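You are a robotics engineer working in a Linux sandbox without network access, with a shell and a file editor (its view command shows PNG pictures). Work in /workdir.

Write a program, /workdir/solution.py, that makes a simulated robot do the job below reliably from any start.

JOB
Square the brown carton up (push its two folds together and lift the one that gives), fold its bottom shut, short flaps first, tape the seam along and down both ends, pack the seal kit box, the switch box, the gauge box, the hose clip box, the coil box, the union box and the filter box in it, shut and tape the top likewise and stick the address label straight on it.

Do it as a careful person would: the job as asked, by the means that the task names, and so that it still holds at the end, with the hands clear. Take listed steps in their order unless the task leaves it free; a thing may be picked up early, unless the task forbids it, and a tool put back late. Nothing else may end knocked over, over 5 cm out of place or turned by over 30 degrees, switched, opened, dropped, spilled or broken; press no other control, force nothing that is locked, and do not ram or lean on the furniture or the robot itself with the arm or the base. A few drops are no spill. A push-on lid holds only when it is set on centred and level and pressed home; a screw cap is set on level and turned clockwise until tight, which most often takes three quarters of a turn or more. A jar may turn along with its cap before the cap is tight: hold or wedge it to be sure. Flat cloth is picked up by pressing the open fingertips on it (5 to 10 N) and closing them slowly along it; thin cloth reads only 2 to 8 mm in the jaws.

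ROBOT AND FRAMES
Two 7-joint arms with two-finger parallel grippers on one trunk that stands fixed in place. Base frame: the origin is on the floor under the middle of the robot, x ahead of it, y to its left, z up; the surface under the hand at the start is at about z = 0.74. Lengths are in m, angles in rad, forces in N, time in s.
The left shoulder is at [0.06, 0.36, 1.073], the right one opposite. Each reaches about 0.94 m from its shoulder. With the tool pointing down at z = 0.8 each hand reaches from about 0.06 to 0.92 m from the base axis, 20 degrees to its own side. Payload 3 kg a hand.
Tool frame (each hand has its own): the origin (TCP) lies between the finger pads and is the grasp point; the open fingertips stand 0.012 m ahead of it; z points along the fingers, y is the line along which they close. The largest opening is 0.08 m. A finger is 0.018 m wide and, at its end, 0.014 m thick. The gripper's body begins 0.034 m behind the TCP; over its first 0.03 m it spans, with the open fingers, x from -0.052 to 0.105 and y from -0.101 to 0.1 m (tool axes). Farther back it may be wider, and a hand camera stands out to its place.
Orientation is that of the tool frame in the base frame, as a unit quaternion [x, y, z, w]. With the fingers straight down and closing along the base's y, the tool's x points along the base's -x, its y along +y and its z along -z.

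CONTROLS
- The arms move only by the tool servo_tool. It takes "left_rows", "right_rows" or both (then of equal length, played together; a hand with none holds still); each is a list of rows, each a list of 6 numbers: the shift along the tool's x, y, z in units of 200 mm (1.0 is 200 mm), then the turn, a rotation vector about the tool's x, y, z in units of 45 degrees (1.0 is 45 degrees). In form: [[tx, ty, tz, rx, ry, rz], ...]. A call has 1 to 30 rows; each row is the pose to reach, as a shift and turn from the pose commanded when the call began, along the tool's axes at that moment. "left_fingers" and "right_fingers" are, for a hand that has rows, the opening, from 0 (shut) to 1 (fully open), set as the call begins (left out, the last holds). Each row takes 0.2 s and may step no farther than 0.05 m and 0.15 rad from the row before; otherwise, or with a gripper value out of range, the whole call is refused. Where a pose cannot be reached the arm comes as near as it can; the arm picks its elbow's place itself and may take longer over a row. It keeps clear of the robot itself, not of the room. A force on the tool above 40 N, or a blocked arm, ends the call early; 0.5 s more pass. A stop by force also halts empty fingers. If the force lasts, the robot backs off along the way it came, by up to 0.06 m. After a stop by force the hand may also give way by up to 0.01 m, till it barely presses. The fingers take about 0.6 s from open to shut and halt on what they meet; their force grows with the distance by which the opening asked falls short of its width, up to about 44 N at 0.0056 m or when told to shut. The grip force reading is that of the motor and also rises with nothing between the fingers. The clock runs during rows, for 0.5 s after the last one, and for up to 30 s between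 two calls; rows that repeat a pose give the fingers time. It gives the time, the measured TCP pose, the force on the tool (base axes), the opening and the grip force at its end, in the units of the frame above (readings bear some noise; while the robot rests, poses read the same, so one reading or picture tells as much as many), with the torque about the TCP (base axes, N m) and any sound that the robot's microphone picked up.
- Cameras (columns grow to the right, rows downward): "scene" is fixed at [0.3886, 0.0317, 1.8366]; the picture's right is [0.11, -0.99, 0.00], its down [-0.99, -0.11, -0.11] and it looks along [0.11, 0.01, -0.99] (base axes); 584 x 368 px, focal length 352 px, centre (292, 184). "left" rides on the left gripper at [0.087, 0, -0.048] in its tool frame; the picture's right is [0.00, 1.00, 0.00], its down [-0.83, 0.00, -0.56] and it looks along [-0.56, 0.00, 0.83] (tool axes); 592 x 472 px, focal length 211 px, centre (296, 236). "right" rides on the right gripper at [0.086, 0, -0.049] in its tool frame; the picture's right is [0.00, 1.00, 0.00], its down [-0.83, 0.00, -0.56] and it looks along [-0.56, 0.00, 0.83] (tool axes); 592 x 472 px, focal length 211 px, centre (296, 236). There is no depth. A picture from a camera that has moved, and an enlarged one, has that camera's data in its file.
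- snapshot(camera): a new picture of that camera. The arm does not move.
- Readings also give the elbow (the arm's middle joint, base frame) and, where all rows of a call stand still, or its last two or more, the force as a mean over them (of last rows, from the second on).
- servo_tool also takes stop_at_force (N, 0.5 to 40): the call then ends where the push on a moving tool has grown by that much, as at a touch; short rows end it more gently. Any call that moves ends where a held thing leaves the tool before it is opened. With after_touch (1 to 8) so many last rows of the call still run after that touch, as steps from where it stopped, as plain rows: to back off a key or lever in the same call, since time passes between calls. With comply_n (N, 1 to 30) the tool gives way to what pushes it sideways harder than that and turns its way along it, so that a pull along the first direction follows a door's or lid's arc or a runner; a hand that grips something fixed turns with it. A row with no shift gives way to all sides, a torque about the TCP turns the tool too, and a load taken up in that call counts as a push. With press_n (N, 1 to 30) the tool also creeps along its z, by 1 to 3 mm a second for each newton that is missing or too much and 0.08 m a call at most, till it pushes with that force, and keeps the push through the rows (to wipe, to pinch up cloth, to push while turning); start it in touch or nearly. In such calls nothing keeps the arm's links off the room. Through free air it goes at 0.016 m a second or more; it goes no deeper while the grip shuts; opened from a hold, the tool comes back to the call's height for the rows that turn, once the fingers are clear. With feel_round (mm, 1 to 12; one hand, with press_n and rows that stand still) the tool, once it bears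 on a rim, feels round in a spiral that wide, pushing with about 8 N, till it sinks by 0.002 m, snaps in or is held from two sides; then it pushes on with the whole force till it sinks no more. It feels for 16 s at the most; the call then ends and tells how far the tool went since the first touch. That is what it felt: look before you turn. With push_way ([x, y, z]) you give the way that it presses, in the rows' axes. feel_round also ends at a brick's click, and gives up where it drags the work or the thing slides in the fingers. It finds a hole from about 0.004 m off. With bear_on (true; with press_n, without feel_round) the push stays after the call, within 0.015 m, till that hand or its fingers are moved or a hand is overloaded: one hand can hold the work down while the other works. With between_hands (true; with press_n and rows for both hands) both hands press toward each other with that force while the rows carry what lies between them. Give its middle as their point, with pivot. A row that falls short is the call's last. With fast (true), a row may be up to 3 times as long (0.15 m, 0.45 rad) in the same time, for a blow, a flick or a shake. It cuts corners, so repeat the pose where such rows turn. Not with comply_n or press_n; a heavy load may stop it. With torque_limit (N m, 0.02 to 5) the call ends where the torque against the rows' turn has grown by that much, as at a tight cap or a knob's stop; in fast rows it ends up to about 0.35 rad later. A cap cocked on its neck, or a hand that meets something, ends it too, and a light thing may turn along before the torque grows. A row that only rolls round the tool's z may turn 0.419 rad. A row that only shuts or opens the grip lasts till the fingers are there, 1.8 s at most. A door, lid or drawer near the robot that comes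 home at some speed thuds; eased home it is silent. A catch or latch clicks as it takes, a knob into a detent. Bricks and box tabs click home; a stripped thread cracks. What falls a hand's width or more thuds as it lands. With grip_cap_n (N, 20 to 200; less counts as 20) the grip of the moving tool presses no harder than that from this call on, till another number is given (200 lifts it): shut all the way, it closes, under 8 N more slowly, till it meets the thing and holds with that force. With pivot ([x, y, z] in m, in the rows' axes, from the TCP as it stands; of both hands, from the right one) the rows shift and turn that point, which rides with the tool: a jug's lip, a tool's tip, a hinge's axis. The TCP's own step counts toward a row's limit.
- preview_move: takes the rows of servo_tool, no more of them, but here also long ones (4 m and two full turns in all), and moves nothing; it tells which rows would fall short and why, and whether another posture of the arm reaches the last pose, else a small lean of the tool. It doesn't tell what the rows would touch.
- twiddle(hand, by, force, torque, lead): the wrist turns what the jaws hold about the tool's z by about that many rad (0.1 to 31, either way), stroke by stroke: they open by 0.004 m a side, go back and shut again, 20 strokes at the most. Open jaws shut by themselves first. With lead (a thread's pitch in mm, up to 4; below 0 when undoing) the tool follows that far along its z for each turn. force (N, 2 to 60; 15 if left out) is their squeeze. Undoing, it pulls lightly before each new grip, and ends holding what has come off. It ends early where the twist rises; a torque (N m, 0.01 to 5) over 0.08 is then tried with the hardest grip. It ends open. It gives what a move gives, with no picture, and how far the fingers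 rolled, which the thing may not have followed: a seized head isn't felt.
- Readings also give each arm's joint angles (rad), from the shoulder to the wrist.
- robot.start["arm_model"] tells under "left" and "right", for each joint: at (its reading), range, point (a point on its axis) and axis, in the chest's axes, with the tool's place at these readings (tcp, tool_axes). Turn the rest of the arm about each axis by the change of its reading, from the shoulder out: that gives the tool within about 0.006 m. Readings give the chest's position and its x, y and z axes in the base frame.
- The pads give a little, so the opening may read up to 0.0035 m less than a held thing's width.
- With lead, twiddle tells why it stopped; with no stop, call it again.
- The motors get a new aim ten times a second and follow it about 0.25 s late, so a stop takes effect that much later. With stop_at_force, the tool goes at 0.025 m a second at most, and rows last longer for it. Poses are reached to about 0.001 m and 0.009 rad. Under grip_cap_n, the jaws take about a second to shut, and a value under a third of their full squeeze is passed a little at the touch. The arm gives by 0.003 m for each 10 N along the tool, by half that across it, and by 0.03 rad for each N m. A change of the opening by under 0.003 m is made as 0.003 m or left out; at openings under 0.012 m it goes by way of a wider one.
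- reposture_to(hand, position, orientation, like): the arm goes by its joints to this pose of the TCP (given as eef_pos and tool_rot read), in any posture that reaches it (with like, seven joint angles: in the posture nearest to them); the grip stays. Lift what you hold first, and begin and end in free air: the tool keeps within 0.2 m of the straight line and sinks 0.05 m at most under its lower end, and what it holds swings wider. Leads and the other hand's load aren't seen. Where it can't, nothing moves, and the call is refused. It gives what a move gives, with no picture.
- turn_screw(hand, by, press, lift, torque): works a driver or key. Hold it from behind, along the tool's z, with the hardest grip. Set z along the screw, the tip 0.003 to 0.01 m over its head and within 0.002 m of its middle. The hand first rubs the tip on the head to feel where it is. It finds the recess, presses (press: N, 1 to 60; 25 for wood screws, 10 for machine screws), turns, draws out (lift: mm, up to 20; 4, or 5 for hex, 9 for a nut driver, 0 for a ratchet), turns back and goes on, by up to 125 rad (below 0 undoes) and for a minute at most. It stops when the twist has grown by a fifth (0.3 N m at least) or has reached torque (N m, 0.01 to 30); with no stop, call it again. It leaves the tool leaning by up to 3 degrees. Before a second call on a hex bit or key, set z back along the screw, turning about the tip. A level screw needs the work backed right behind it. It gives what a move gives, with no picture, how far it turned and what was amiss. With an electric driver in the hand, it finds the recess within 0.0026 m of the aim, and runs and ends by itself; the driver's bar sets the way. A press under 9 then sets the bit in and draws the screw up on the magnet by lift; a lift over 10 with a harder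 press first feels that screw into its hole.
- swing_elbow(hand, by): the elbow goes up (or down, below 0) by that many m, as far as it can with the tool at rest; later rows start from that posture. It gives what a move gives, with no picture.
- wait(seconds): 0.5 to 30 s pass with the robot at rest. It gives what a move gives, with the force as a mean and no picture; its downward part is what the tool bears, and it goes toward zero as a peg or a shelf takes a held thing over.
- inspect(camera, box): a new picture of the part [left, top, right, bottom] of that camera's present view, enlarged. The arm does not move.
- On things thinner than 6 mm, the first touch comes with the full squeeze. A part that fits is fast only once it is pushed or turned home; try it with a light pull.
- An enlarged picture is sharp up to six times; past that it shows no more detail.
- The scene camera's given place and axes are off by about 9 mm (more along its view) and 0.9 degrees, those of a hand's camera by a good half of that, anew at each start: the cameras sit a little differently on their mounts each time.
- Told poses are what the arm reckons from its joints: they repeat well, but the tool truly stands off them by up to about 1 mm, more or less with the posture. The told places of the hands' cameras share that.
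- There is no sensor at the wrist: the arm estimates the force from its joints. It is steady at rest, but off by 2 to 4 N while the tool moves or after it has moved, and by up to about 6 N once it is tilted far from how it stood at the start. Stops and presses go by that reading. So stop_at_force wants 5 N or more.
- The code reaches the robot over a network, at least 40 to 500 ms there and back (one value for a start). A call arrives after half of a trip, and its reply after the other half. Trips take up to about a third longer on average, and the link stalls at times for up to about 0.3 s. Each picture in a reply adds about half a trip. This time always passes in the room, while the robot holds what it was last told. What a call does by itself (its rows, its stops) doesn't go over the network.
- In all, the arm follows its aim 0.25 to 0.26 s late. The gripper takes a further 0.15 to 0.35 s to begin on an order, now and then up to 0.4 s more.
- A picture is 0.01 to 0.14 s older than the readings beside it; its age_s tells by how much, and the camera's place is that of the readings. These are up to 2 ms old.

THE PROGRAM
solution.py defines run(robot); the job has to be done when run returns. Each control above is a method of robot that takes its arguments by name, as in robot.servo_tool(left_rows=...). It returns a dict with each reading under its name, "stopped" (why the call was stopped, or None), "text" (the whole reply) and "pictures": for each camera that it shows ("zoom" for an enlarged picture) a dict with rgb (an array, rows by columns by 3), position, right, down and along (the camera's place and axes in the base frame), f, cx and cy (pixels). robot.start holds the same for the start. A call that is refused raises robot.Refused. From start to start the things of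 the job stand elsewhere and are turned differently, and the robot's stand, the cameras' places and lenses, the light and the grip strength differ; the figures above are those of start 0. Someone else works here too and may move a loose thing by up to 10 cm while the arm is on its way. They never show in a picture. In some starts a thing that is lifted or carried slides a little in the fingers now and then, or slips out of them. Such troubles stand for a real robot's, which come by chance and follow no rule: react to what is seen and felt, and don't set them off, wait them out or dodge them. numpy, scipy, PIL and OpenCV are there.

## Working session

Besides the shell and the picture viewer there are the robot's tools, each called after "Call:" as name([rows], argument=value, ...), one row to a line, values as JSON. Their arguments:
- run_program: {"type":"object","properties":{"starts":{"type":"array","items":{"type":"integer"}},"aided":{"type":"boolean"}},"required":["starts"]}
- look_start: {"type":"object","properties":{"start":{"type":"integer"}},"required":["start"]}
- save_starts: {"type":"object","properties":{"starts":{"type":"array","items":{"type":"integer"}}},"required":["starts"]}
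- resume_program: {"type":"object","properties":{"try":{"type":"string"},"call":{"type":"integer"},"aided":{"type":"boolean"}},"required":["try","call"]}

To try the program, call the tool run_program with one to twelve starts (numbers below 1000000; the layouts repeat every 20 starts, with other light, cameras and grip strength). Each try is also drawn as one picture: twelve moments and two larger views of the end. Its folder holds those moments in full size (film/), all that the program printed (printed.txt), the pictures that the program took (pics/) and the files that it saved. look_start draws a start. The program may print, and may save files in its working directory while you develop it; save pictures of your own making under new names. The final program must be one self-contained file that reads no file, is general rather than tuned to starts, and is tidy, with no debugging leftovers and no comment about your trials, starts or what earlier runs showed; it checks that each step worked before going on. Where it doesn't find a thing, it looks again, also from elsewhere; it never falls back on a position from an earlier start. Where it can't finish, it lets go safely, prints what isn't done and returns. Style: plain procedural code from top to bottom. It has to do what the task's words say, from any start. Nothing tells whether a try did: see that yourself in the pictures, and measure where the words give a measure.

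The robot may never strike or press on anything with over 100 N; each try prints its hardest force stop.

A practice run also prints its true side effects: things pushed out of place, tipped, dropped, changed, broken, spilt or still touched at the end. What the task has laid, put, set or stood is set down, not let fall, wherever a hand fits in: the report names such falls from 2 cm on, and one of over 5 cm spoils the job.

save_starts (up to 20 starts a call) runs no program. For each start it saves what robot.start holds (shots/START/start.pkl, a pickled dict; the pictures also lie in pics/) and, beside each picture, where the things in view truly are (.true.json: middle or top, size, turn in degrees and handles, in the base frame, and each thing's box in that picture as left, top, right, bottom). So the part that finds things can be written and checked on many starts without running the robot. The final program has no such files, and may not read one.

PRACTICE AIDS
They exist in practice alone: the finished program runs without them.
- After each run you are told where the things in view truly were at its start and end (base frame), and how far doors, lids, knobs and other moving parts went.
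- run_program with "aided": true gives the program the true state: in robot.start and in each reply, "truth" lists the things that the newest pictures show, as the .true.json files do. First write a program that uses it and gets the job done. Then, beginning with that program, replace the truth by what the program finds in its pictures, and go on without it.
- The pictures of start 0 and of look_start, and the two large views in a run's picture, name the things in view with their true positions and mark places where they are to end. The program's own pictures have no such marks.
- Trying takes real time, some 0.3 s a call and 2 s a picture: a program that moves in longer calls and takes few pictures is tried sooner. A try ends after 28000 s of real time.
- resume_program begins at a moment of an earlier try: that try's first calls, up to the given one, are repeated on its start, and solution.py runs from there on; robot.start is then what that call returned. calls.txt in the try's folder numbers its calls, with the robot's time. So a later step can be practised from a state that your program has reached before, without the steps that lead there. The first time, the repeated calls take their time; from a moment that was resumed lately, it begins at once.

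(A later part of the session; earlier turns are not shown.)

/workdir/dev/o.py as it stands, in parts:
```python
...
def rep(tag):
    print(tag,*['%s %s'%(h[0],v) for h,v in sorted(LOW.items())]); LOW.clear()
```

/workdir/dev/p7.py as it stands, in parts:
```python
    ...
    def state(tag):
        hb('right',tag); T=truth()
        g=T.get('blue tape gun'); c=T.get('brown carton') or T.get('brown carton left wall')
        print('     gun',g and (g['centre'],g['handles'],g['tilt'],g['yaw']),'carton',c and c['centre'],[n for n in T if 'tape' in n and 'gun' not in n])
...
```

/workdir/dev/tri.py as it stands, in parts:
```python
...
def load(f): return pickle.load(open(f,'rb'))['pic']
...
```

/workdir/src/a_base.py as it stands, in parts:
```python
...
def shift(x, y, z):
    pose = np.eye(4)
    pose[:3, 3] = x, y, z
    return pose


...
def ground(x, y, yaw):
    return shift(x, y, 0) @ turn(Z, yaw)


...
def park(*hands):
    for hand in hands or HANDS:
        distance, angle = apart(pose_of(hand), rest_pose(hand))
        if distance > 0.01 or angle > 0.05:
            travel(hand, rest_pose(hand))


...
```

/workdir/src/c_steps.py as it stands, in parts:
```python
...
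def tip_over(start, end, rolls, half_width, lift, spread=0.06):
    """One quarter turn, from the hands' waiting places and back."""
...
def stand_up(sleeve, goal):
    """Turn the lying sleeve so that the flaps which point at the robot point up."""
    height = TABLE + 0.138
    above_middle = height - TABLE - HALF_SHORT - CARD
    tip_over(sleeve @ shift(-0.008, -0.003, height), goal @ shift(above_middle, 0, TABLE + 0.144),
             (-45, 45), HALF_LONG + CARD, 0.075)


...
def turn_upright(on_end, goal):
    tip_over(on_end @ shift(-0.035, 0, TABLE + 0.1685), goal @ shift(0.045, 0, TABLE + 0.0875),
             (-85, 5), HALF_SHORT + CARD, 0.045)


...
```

```bash
cd /workdir; cat > tmp/f1.py <<'EOF'
exec(open('/workdir/dev/o.py').read())
for spot in ((0.525,-0.15),(0.48,-0.13),(0.54,-0.18)):
  state['spot']=spot
  for r0 in (-35,-20,-10,0):
    park(); LOW.clear()
    c=ground(*spot,30); g=ground(*spot,0)
    tip_over(c @ shift(-0.03, 0, TABLE + 0.136), g @ shift(0, 0, TABLE + 0.1535),(r0, r0+90), HALF_SHORT + CARD, 0.06); rep('%s r0 %d'%(spot,r0))
  tip_over(c @ shift(0.03, 0, TABLE + 0.136), g @ shift(0, 0, TABLE + 0.1535),(45,-45), HALF_SHORT + CARD, 0.06); rep('old')
  turn_upright(g,ground(*spot,-20)); rep('upright')
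  stand_up(ground(*spot,0),ground(*spot,0)); rep('stand')
EOF
time python3 tmp/f1.py; python3 dev/layouts.py > /dev/null
```

```text
  NO POSTURE left [ 0.41 -0.01  1.04]
(0.525, -0.15) r0 -35 l (-0.03, (0.45, -0.08, 0.95), array([ 0.6 ,  0.21,  0.21,  2.45,  2.86,  0.94, -0.58])) r (0.44, (0.52, -0.33, 1.06), array([-0.24,  0.2 , -0.15,  2.17,  1.12,  1.88,  1.64]))
(0.525, -0.15) r0 -20 l (-0.01, (0.45, -0.08, 0.95), array([ 0.58,  0.2 ,  0.22,  2.44,  2.86,  0.91, -0.28])) r (0.19, (0.52, -0.33, 1.06), array([-0.2 ,  0.23, -0.2 ,  2.15,  1.13,  1.93,  1.88]))
(0.525, -0.15) r0 -10 l (-0.01, (0.52, 0.03, 1.06), array([0.18, 0.18, 0.08, 2.24, 1.61, 1.48, 2.08])) r (0.03, (0.52, -0.33, 1.06), array([-0.16,  0.25, -0.25,  2.14,  1.15,  1.97,  2.05]))
(0.525, -0.15) r0 0 l (-0.06, (0.52, 0.03, 1.06), array([0.14, 0.2 , 0.12, 2.23, 1.62, 1.5 , 2.08])) r (-0.04, (0.52, -0.33, 1.06), array([-0.08,  0.27, -0.33,  2.13,  1.17,  2.01,  2.08]))
old l (0.36, (0.5, -0.05, 0.87), array([0.52, 0.47, 0.08, 2.33, 2.51, 1.14, 0.97])) r (0.45, (0.62, -0.25, 0.87), array([-0.05,  0.85, -0.18,  1.32,  1.02,  2.2 ,  1.48]))
upright l (0.45, (0.49, -0.01, 0.91), array([ 0.38,  0.09,  0.02,  2.48,  2.05,  1.26, -0.99])) r (0.45, (0.49, -0.29, 0.91), array([-0.36,  0.09, -0.05,  2.49,  1.37,  1.68, -0.94]))
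stand l (0.45, (0.52, 0.02, 0.88), array([ 0.27,  0.17,  0.04,  2.41,  1.87,  1.24, -0.26])) r (0.45, (0.52, -0.32, 0.88), array([-0.42,  0.22, -0.02,  2.34,  1.24,  1.64, -0.24]))
  NO POSTURE left [0.37 0.01 1.04]
(0.48, -0.13) r0 -35 l (-0.05, (0.41, -0.06, 0.95), array([ 0.62,  0.11,  0.23,  2.6 ,  2.86,  0.99, -0.59])) r (0.45, (0.52, -0.26, 0.87), array([-0.15,  0.46, -0.1 ,  1.96,  0.98,  1.9 , -0.05]))
(0.48, -0.13) r0 -20 l (-0.03, (0.41, -0.06, 0.95), array([ 0.55,  0.1 ,  0.28,  2.59,  2.86,  0.96, -0.31])) r (0.22, (0.48, -0.31, 1.06), array([-0.21,  0.1 , -0.18,  2.32,  1.11,  1.89,  1.85]))
(0.48, -0.13) r0 -10 l (-0.02, (0.4, -0.05, 0.87), array([ 0.63,  0.32,  0.17,  2.59,  2.86,  1.16, -0.18])) r (0.06, (0.48, -0.31, 1.06), array([-0.17,  0.12, -0.22,  2.31,  1.12,  1.92,  2.02]))
(0.48, -0.13) r0 0 l (-0.05, (0.48, 0.05, 1.06), array([0.18, 0.08, 0.06, 2.39, 1.62, 1.53, 2.08])) r (-0.03, (0.48, -0.31, 1.06), array([-0.12,  0.14, -0.28,  2.31,  1.14,  1.95,  2.08]))
old l (0.29, (0.44, 0.0, 0.87), array([ 0.67, -0.09, -0.11,  2.74,  2.43,  1.05,  1.1 ])) r (0.45, (0.57, -0.23, 0.87), array([-0.  ,  0.69, -0.19,  1.58,  0.97,  2.12,  1.4 ]))
upright l (0.4, (0.45, 0.01, 0.91), array([ 0.39, -0.03, -0.01,  2.64,  2.06,  1.28, -1.02])) r (0.34, (0.46, -0.32, 0.99), array([-0.31, -0.09, -0.08,  2.7 ,  1.43,  1.44,  0.62]))
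stand l (0.45, (0.47, 0.04, 0.88), array([ 0.27,  0.06,  0.02,  2.56,  1.87,  1.26, -0.3 ])) r (0.45, (0.47, -0.3, 0.88), array([-0.42,  0.11, -0.02,  2.49,  1.24,  1.62, -0.29]))
  NO POSTURE left [ 0.43 -0.04  1.04]
(0.54, -0.18) r0 -35 l (-0.04, (0.47, -0.11, 0.95), array([ 0.58,  0.28,  0.25,  2.34,  2.86,  0.89, -0.61])) r (0.43, (0.54, -0.36, 1.06), array([-0.28,  0.27, -0.16,  2.07,  1.1 ,  1.93,  1.64]))
(0.54, -0.18) r0 -20 l (-0.02, (0.47, -0.11, 0.95), array([ 0.59,  0.28,  0.23,  2.33,  2.86,  0.86, -0.3 ])) r (0.19, (0.54, -0.36, 1.06), array([-0.23,  0.3 , -0.22,  2.05,  1.12,  1.99,  1.89]))
(0.54, -0.18) r0 -10 l (-0.02, (0.54, 0.0, 1.06), array([0.19, 0.24, 0.13, 2.16, 1.64, 1.43, 2.08])) r (0.02, (0.54, -0.36, 1.06), array([-0.18,  0.32, -0.28,  2.04,  1.14,  2.03,  2.05]))
(0.54, -0.18) r0 0 l (-0.07, (0.54, 0.0, 1.06), array([0.14, 0.25, 0.18, 2.16, 1.64, 1.44, 2.08])) r (-0.04, (0.54, -0.36, 1.06), array([-0.09,  0.34, -0.38,  2.04,  1.17,  2.08,  2.08]))
old l (0.33, (0.52, -0.08, 0.87), array([0.53, 0.52, 0.11, 2.22, 2.53, 1.08, 0.97])) r (0.44, (0.63, -0.28, 0.87), array([-0.11,  0.93, -0.17,  1.18,  1.02,  2.26,  1.52]))
upright l (0.45, (0.51, -0.04, 0.91), array([ 0.41,  0.15,  0.03,  2.4 ,  2.1 ,  1.22, -0.98])) r (0.45, (0.51, -0.32, 0.91), array([-0.41,  0.15, -0.05,  2.41,  1.33,  1.72, -0.92]))
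stand l (0.45, (0.53, -0.01, 0.88), array([ 0.31,  0.23,  0.05,  2.33,  1.91,  1.2 , -0.24])) r (0.45, (0.53, -0.35, 0.88), array([-0.47,  0.28, -0.02,  2.25,  1.21,  1.68, -0.22]))
real	0m11.128s
user	0m10.943s
sys	0m0.112s
```

View /tmp/m.png

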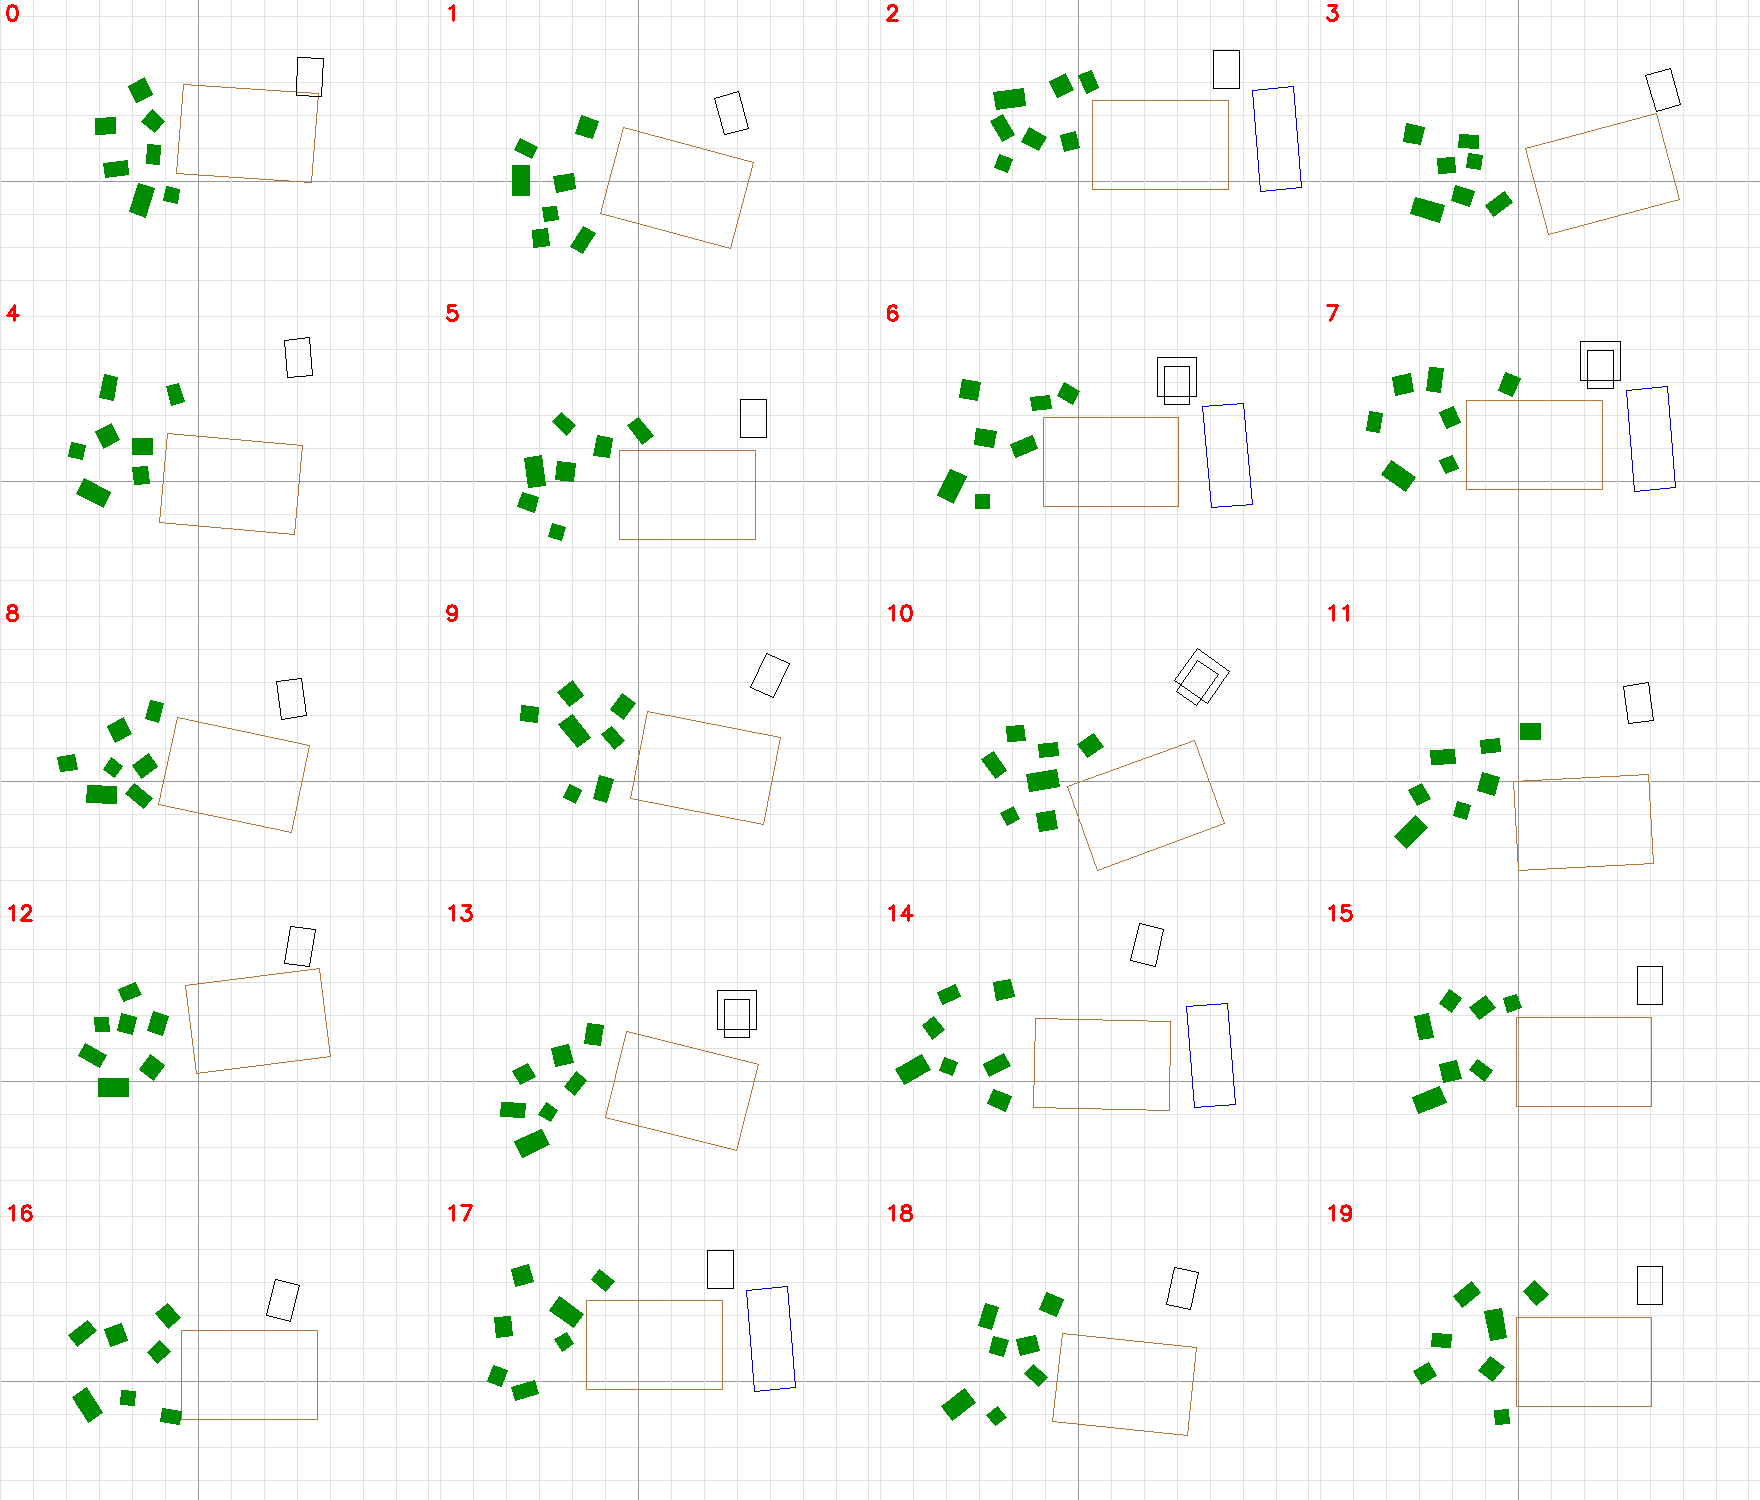

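```bash
cd /workdir; cat > tmp/f1.py <<'EOF'
exec(open('/workdir/dev/o.py').read())
for spot in ((0.525,-0.15),(0.48,-0.13),(0.54,-0.18)):
  state['spot']=spot
  for yaw in (-15,0,15):
   for r0 in (85,80):
    park(); LOW.clear()
    g=ground(*spot,yaw)
    tip_over(g @ shift(0.035, 0, TABLE + 0.1685), ground(*spot,-20) @ shift(-0.045, 0, TABLE + 0.0875),(r0, r0-90), HALF_SHORT + CARD, 0.045); 
    print(spot,yaw,r0,{h:(v[0],v[1]) for h,v in LOW.items()})
EOF
time python3 tmp/f1.py
```

```text
  NO POSTURE left [0.6  0.02 1.08]
  NO POSTURE right [ 0.51 -0.33  1.08]
(0.525, -0.15) -15 85 {'left': (-0.04, (0.58, -0.06, 0.95)), 'right': (-0.29, (0.44, -0.26, 0.82))}
  NO POSTURE left [0.6  0.02 1.08]
(0.525, -0.15) -15 80 {'left': (-0.02, (0.58, -0.06, 0.95)), 'right': (-0.31, (0.44, -0.26, 0.82))}
  NO POSTURE left [0.56 0.03 1.08]
  NO POSTURE right [ 0.56 -0.33  1.08]
(0.525, -0.15) 0 85 {'left': (0.0, (0.56, -0.05, 0.95)), 'right': (0.08, (0.56, -0.25, 0.95))}
  NO POSTURE left [0.56 0.03 1.08]
  NO POSTURE right [ 0.56 -0.33  1.08]
(0.525, -0.15) 0 80 {'left': (0.08, (0.56, -0.05, 0.95)), 'right': (0.16, (0.56, -0.25, 0.95))}
  NO POSTURE left [0.51 0.03 1.08]
  NO POSTURE right [ 0.6  -0.32  1.08]
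(0.525, -0.15) 15 85 {'left': (-0.72, (0.52, -0.01, 0.91)), 'right': (0.03, (0.58, -0.24, 0.95))}
  NO POSTURE right [ 0.6  -0.32  1.08]
(0.525, -0.15) 15 80 {'left': (0.12, (0.52, -0.01, 0.91)), 'right': (0.11, (0.58, -0.24, 0.95))}
  NO POSTURE left [0.56 0.04 1.08]
(0.48, -0.13) -15 85 {'left': (-0.02, (0.54, -0.04, 0.95)), 'right': (-0.29, (0.39, -0.24, 0.82))}
  NO POSTURE left [0.56 0.04 1.08]
(0.48, -0.13) -15 80 {'left': (0.03, (0.54, -0.04, 0.95)), 'right': (0.03, (0.38, -0.29, 0.99))}
  NO POSTURE left [0.51 0.05 1.08]
  NO POSTURE right [ 0.51 -0.31  1.08]
(0.48, -0.13) 0 85 {'left': (0.07, (0.51, -0.03, 0.95)), 'right': (0.04, (0.38, -0.29, 0.99))}
  NO POSTURE left [0.51 0.05 1.08]
(0.48, -0.13) 0 80 {'left': (0.15, (0.51, -0.03, 0.95)), 'right': (0.03, (0.38, -0.29, 0.99))}
  NO POSTURE right [ 0.56 -0.3   1.08]
(0.48, -0.13) 15 85 {'left': (-0.17, (0.5, 0.06, 0.99)), 'right': (0.04, (0.38, -0.29, 0.99))}
(0.48, -0.13) 15 80 {'left': (0.16, (0.47, 0.01, 0.91)), 'right': (0.03, (0.38, -0.29, 0.99))}
  NO POSTURE left [ 0.62 -0.01  1.08]
  NO POSTURE right [ 0.52 -0.36  1.08]
(0.54, -0.18) -15 85 {'left': (-0.06, (0.6, -0.09, 0.95)), 'right': (-0.31, (0.45, -0.29, 0.82))}
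  NO POSTURE left [ 0.62 -0.01  1.08]
(0.54, -0.18) -15 80 {'left': (-0.03, (0.6, -0.09, 0.95)), 'right': (-0.34, (0.45, -0.29, 0.82))}
  NO POSTURE left [0.57 0.   1.08]
  NO POSTURE right [ 0.57 -0.36  1.08]
(0.54, -0.18) 0 85 {'left': (-0.01, (0.57, -0.08, 0.95)), 'right': (0.06, (0.57, -0.28, 0.95))}
  NO POSTURE left [0.57 0.   1.08]
  NO POSTURE right [ 0.57 -0.36  1.08]
(0.54, -0.18) 0 80 {'left': (0.05, (0.57, -0.08, 0.95)), 'right': (0.14, (0.57, -0.28, 0.95))}
  NO POSTURE right [ 0.62 -0.35  1.08]
(0.54, -0.18) 15 85 {'left': (-0.26, (0.54, -0.04, 0.82)), 'right': (0.02, (0.6, -0.27, 0.95))}
  NO POSTURE right [ 0.62 -0.35  1.08]
(0.54, -0.18) 15 80 {'left': (0.11, (0.53, -0.04, 0.91)), 'right': (0.1, (0.6, -0.27, 0.95))}
real	0m9.533s
user	0m9.583s
sys	0m0.051s
```

```bash
cd /workdir; sed -n 1,200p dev/lib0.py | grep -n -A12 "def zoom_at\|def snap\|def truth"; cat start0/pics/000_left.json; python3 - <<'EOF'
import pickle
s=pickle.load(open('/workdir/shots/6/start.pkl','rb'))
print(s.keys()); print({k:(v if k!='rgb' else v.shape) for k,v in s['pictures']['left'].items()})
print(s['arm_model']['left']['range'], s['arm_model']['right']['range'])
EOF
ls runs/061_start6 runs/061_start6/pics | head -40; head -5 runs/061_start6/calls.txt; df -h /workdir | tail -1; nproc; free -g
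```

```text
77:def snap(cam, name=None):
78-    r = S['robot'].snapshot(camera=cam)
79-    pic = r['pictures'][cam]
80-    if name:
81-        Image.fromarray(pic['rgb']).save(name + '.png'); pickle.dump(dict(pic=pic, truth=r.get('truth')), open(name + '.pkl', 'wb'))
82-    return pic
83-def zoom(cam, box, name):
84-    r = S['robot'].inspect(camera=cam, box=[int(x) for x in box])
85-    pic = r['pictures']['zoom']
86-    Image.fromarray(pic['rgb']).save(name + '.png'); pickle.dump(dict(pic=pic, truth=r.get('truth')), open(name + '.pkl', 'wb'))
87-    return pic
88-def project(pic, P):
89-    d = A(P, float) - pic['position']
--
92:def zoom_at(cam, pic, P, half, name):
93-    u, v = project(pic, P); H, W = pic['rgb'].shape[:2]
94-    return zoom(cam, [max(0, u - half), max(0, v - half * .8), min(W, u + half), min(H, v + half * .8)], name)
95-def show(tag=''):
96-    r = S['r']
97-    print(tag, 't=%.1f' % r['t'], 'stop:', r['stopped'])
98-    for h in ('left', 'right'):
99-        print('   ', h, r[h + '_eef_pos'], 'F', r[h + '_ft_force'], 'T', r[h + '_wrist_torque'], 'w', r[h + '_gripper_width'], 'g', r[h + '_grasp_force'], 'q', r[h + '_joint angles'])
100-CAMP = A([0.0865, 0, -0.0485]); CAMA = unit([-0.56, 0, 0.83])
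101-def look_pose(target, along, dist, yaxis):
102-    """tool pose whose camera looks along `along` at target from dist; tool y ~ yaxis"""
103-    Fw = frame(along, yaxis); Fc = frame(CAMA, [0, 1, 0])
104-    R = Fw @ Fc.T
--
106:def truth(r=None):
107-    r = r or S['r']
108-    return {t['name']: t for t in (r.get('truth') or [])}
109-def carton_state(tag='', r=None):
110-    T = truth(r)
111-    c = T.get('brown carton')
112-    s = ' '.join(''.join(w[0] for w in n.split()[2:]) + '=%.1f' % t['now'] for n, t in sorted(T.items()) if 'now' in t)
113-    print(tag, 'carton', c and (c['centre'], c['yaw'], c['tilt']), s)
114-def brief(tag=''):
115-    r = S['r']
116-    print(tag, 't=%.1f' % r['t'], 'STOP' if r['stopped'] else '', 'L', r['left_eef_pos'], r['left_ft_force'], 'R', r['right_eef_pos'], r['right_ft_force'], [v for k, v in r.items() if 'sound' in k] or '')
117-sin=lambda a:np.sin(np.radians(a)); cos=lambda a:np.cos(np.radians(a))
118-def gunpose(roller,t,theta,n=A([0,0,1.]),ug=0.055):
{"position": [0.4848, 0.2267, 1.0677], "right": [-0.0012, 1.0, 0.0003], "down": [0.8279, 0.0009, 0.5609], "along": [0.5609, 0.001, -0.8279], "f": 211.2, "cx": 296.0, "cy": 236.0, "age_s": 0.025}dict_keys(['stopped', 'text', 't', 'left_eef_pos', 'left_tool_rot', 'left_ft_force', 'left_wrist_torque', 'left_gripper_width', 'left_grasp_force', 'left_joint angles', 'left_elbow', 'right_eef_pos', 'right_tool_rot', 'right_ft_force', 'right_wrist_torque', 'right_gripper_width', 'right_grasp_force', 'right_joint angles', 'right_elbow', 'chest position', 'chest axes', 'pictures', 'arm_model'])
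{'position': array([0.4637, 0.3776, 1.0538]), 'right': array([ 1.8e-03,  1.0e+00, -9.0e-04]), 'down': array([ 0.8265, -0.001 ,  0.5629]), 'along': array([ 0.5629, -0.0017, -0.8265]), 'f': 211.2, 'cx': 296.0, 'cy': 236.0, 'age_s': 0.021, 'rgb': (472, 592, 3)}
[[-2.86234, 2.86234], [-1.72788, 1.72788], [-2.86234, 2.86234], [0.10472, 3.03687], [-2.86234, 2.86234], [-0.57596, 3.12414], [-3.64774, 2.07694]] [[-2.86234, 2.86234], [-1.72788, 1.72788], [-2.86234, 2.86234], [0.10472, 3.03687], [-2.86234, 2.86234], [-0.57596, 3.12414], [-3.64774, 2.07694]]
runs/061_start6:
calls.txt
film
film.png
pics
printed.txt
solution.py
v0.pkl
v0.png
z_1at.pkl
z_1at.png
z_2shut.pkl
z_2shut.png
z_2up.pkl
z_2up.png
z_3over.pkl
z_3over.png
z_4touch.pkl
z_4touch.png
z_4touch2.pkl
z_4touch2.png
z_5laid.pkl
z_5laid.png
z_6open.pkl
z_6open.png
z_7back.pkl
z_7back.png
z_8away.pkl
z_8away.png
z_9away.pkl
z_9away.png

runs/061_start6/pics:
000_left.json
000_left.png
000_right.json
000_right.png
000_scene.json
000_scene.png
004_left.json
1 5.1 s reposture_to
2 8.1 s reposture_to
3 8.2 s snapshot
4 8.4 s inspect
5 10.1 s servo_tool
/dev/vda        252G  2.1G   80G   3% /
2
               total        used        free      shared  buff/cache   available
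Mem:               3           0           3           0           0           3
Swap:              0           0           0
```

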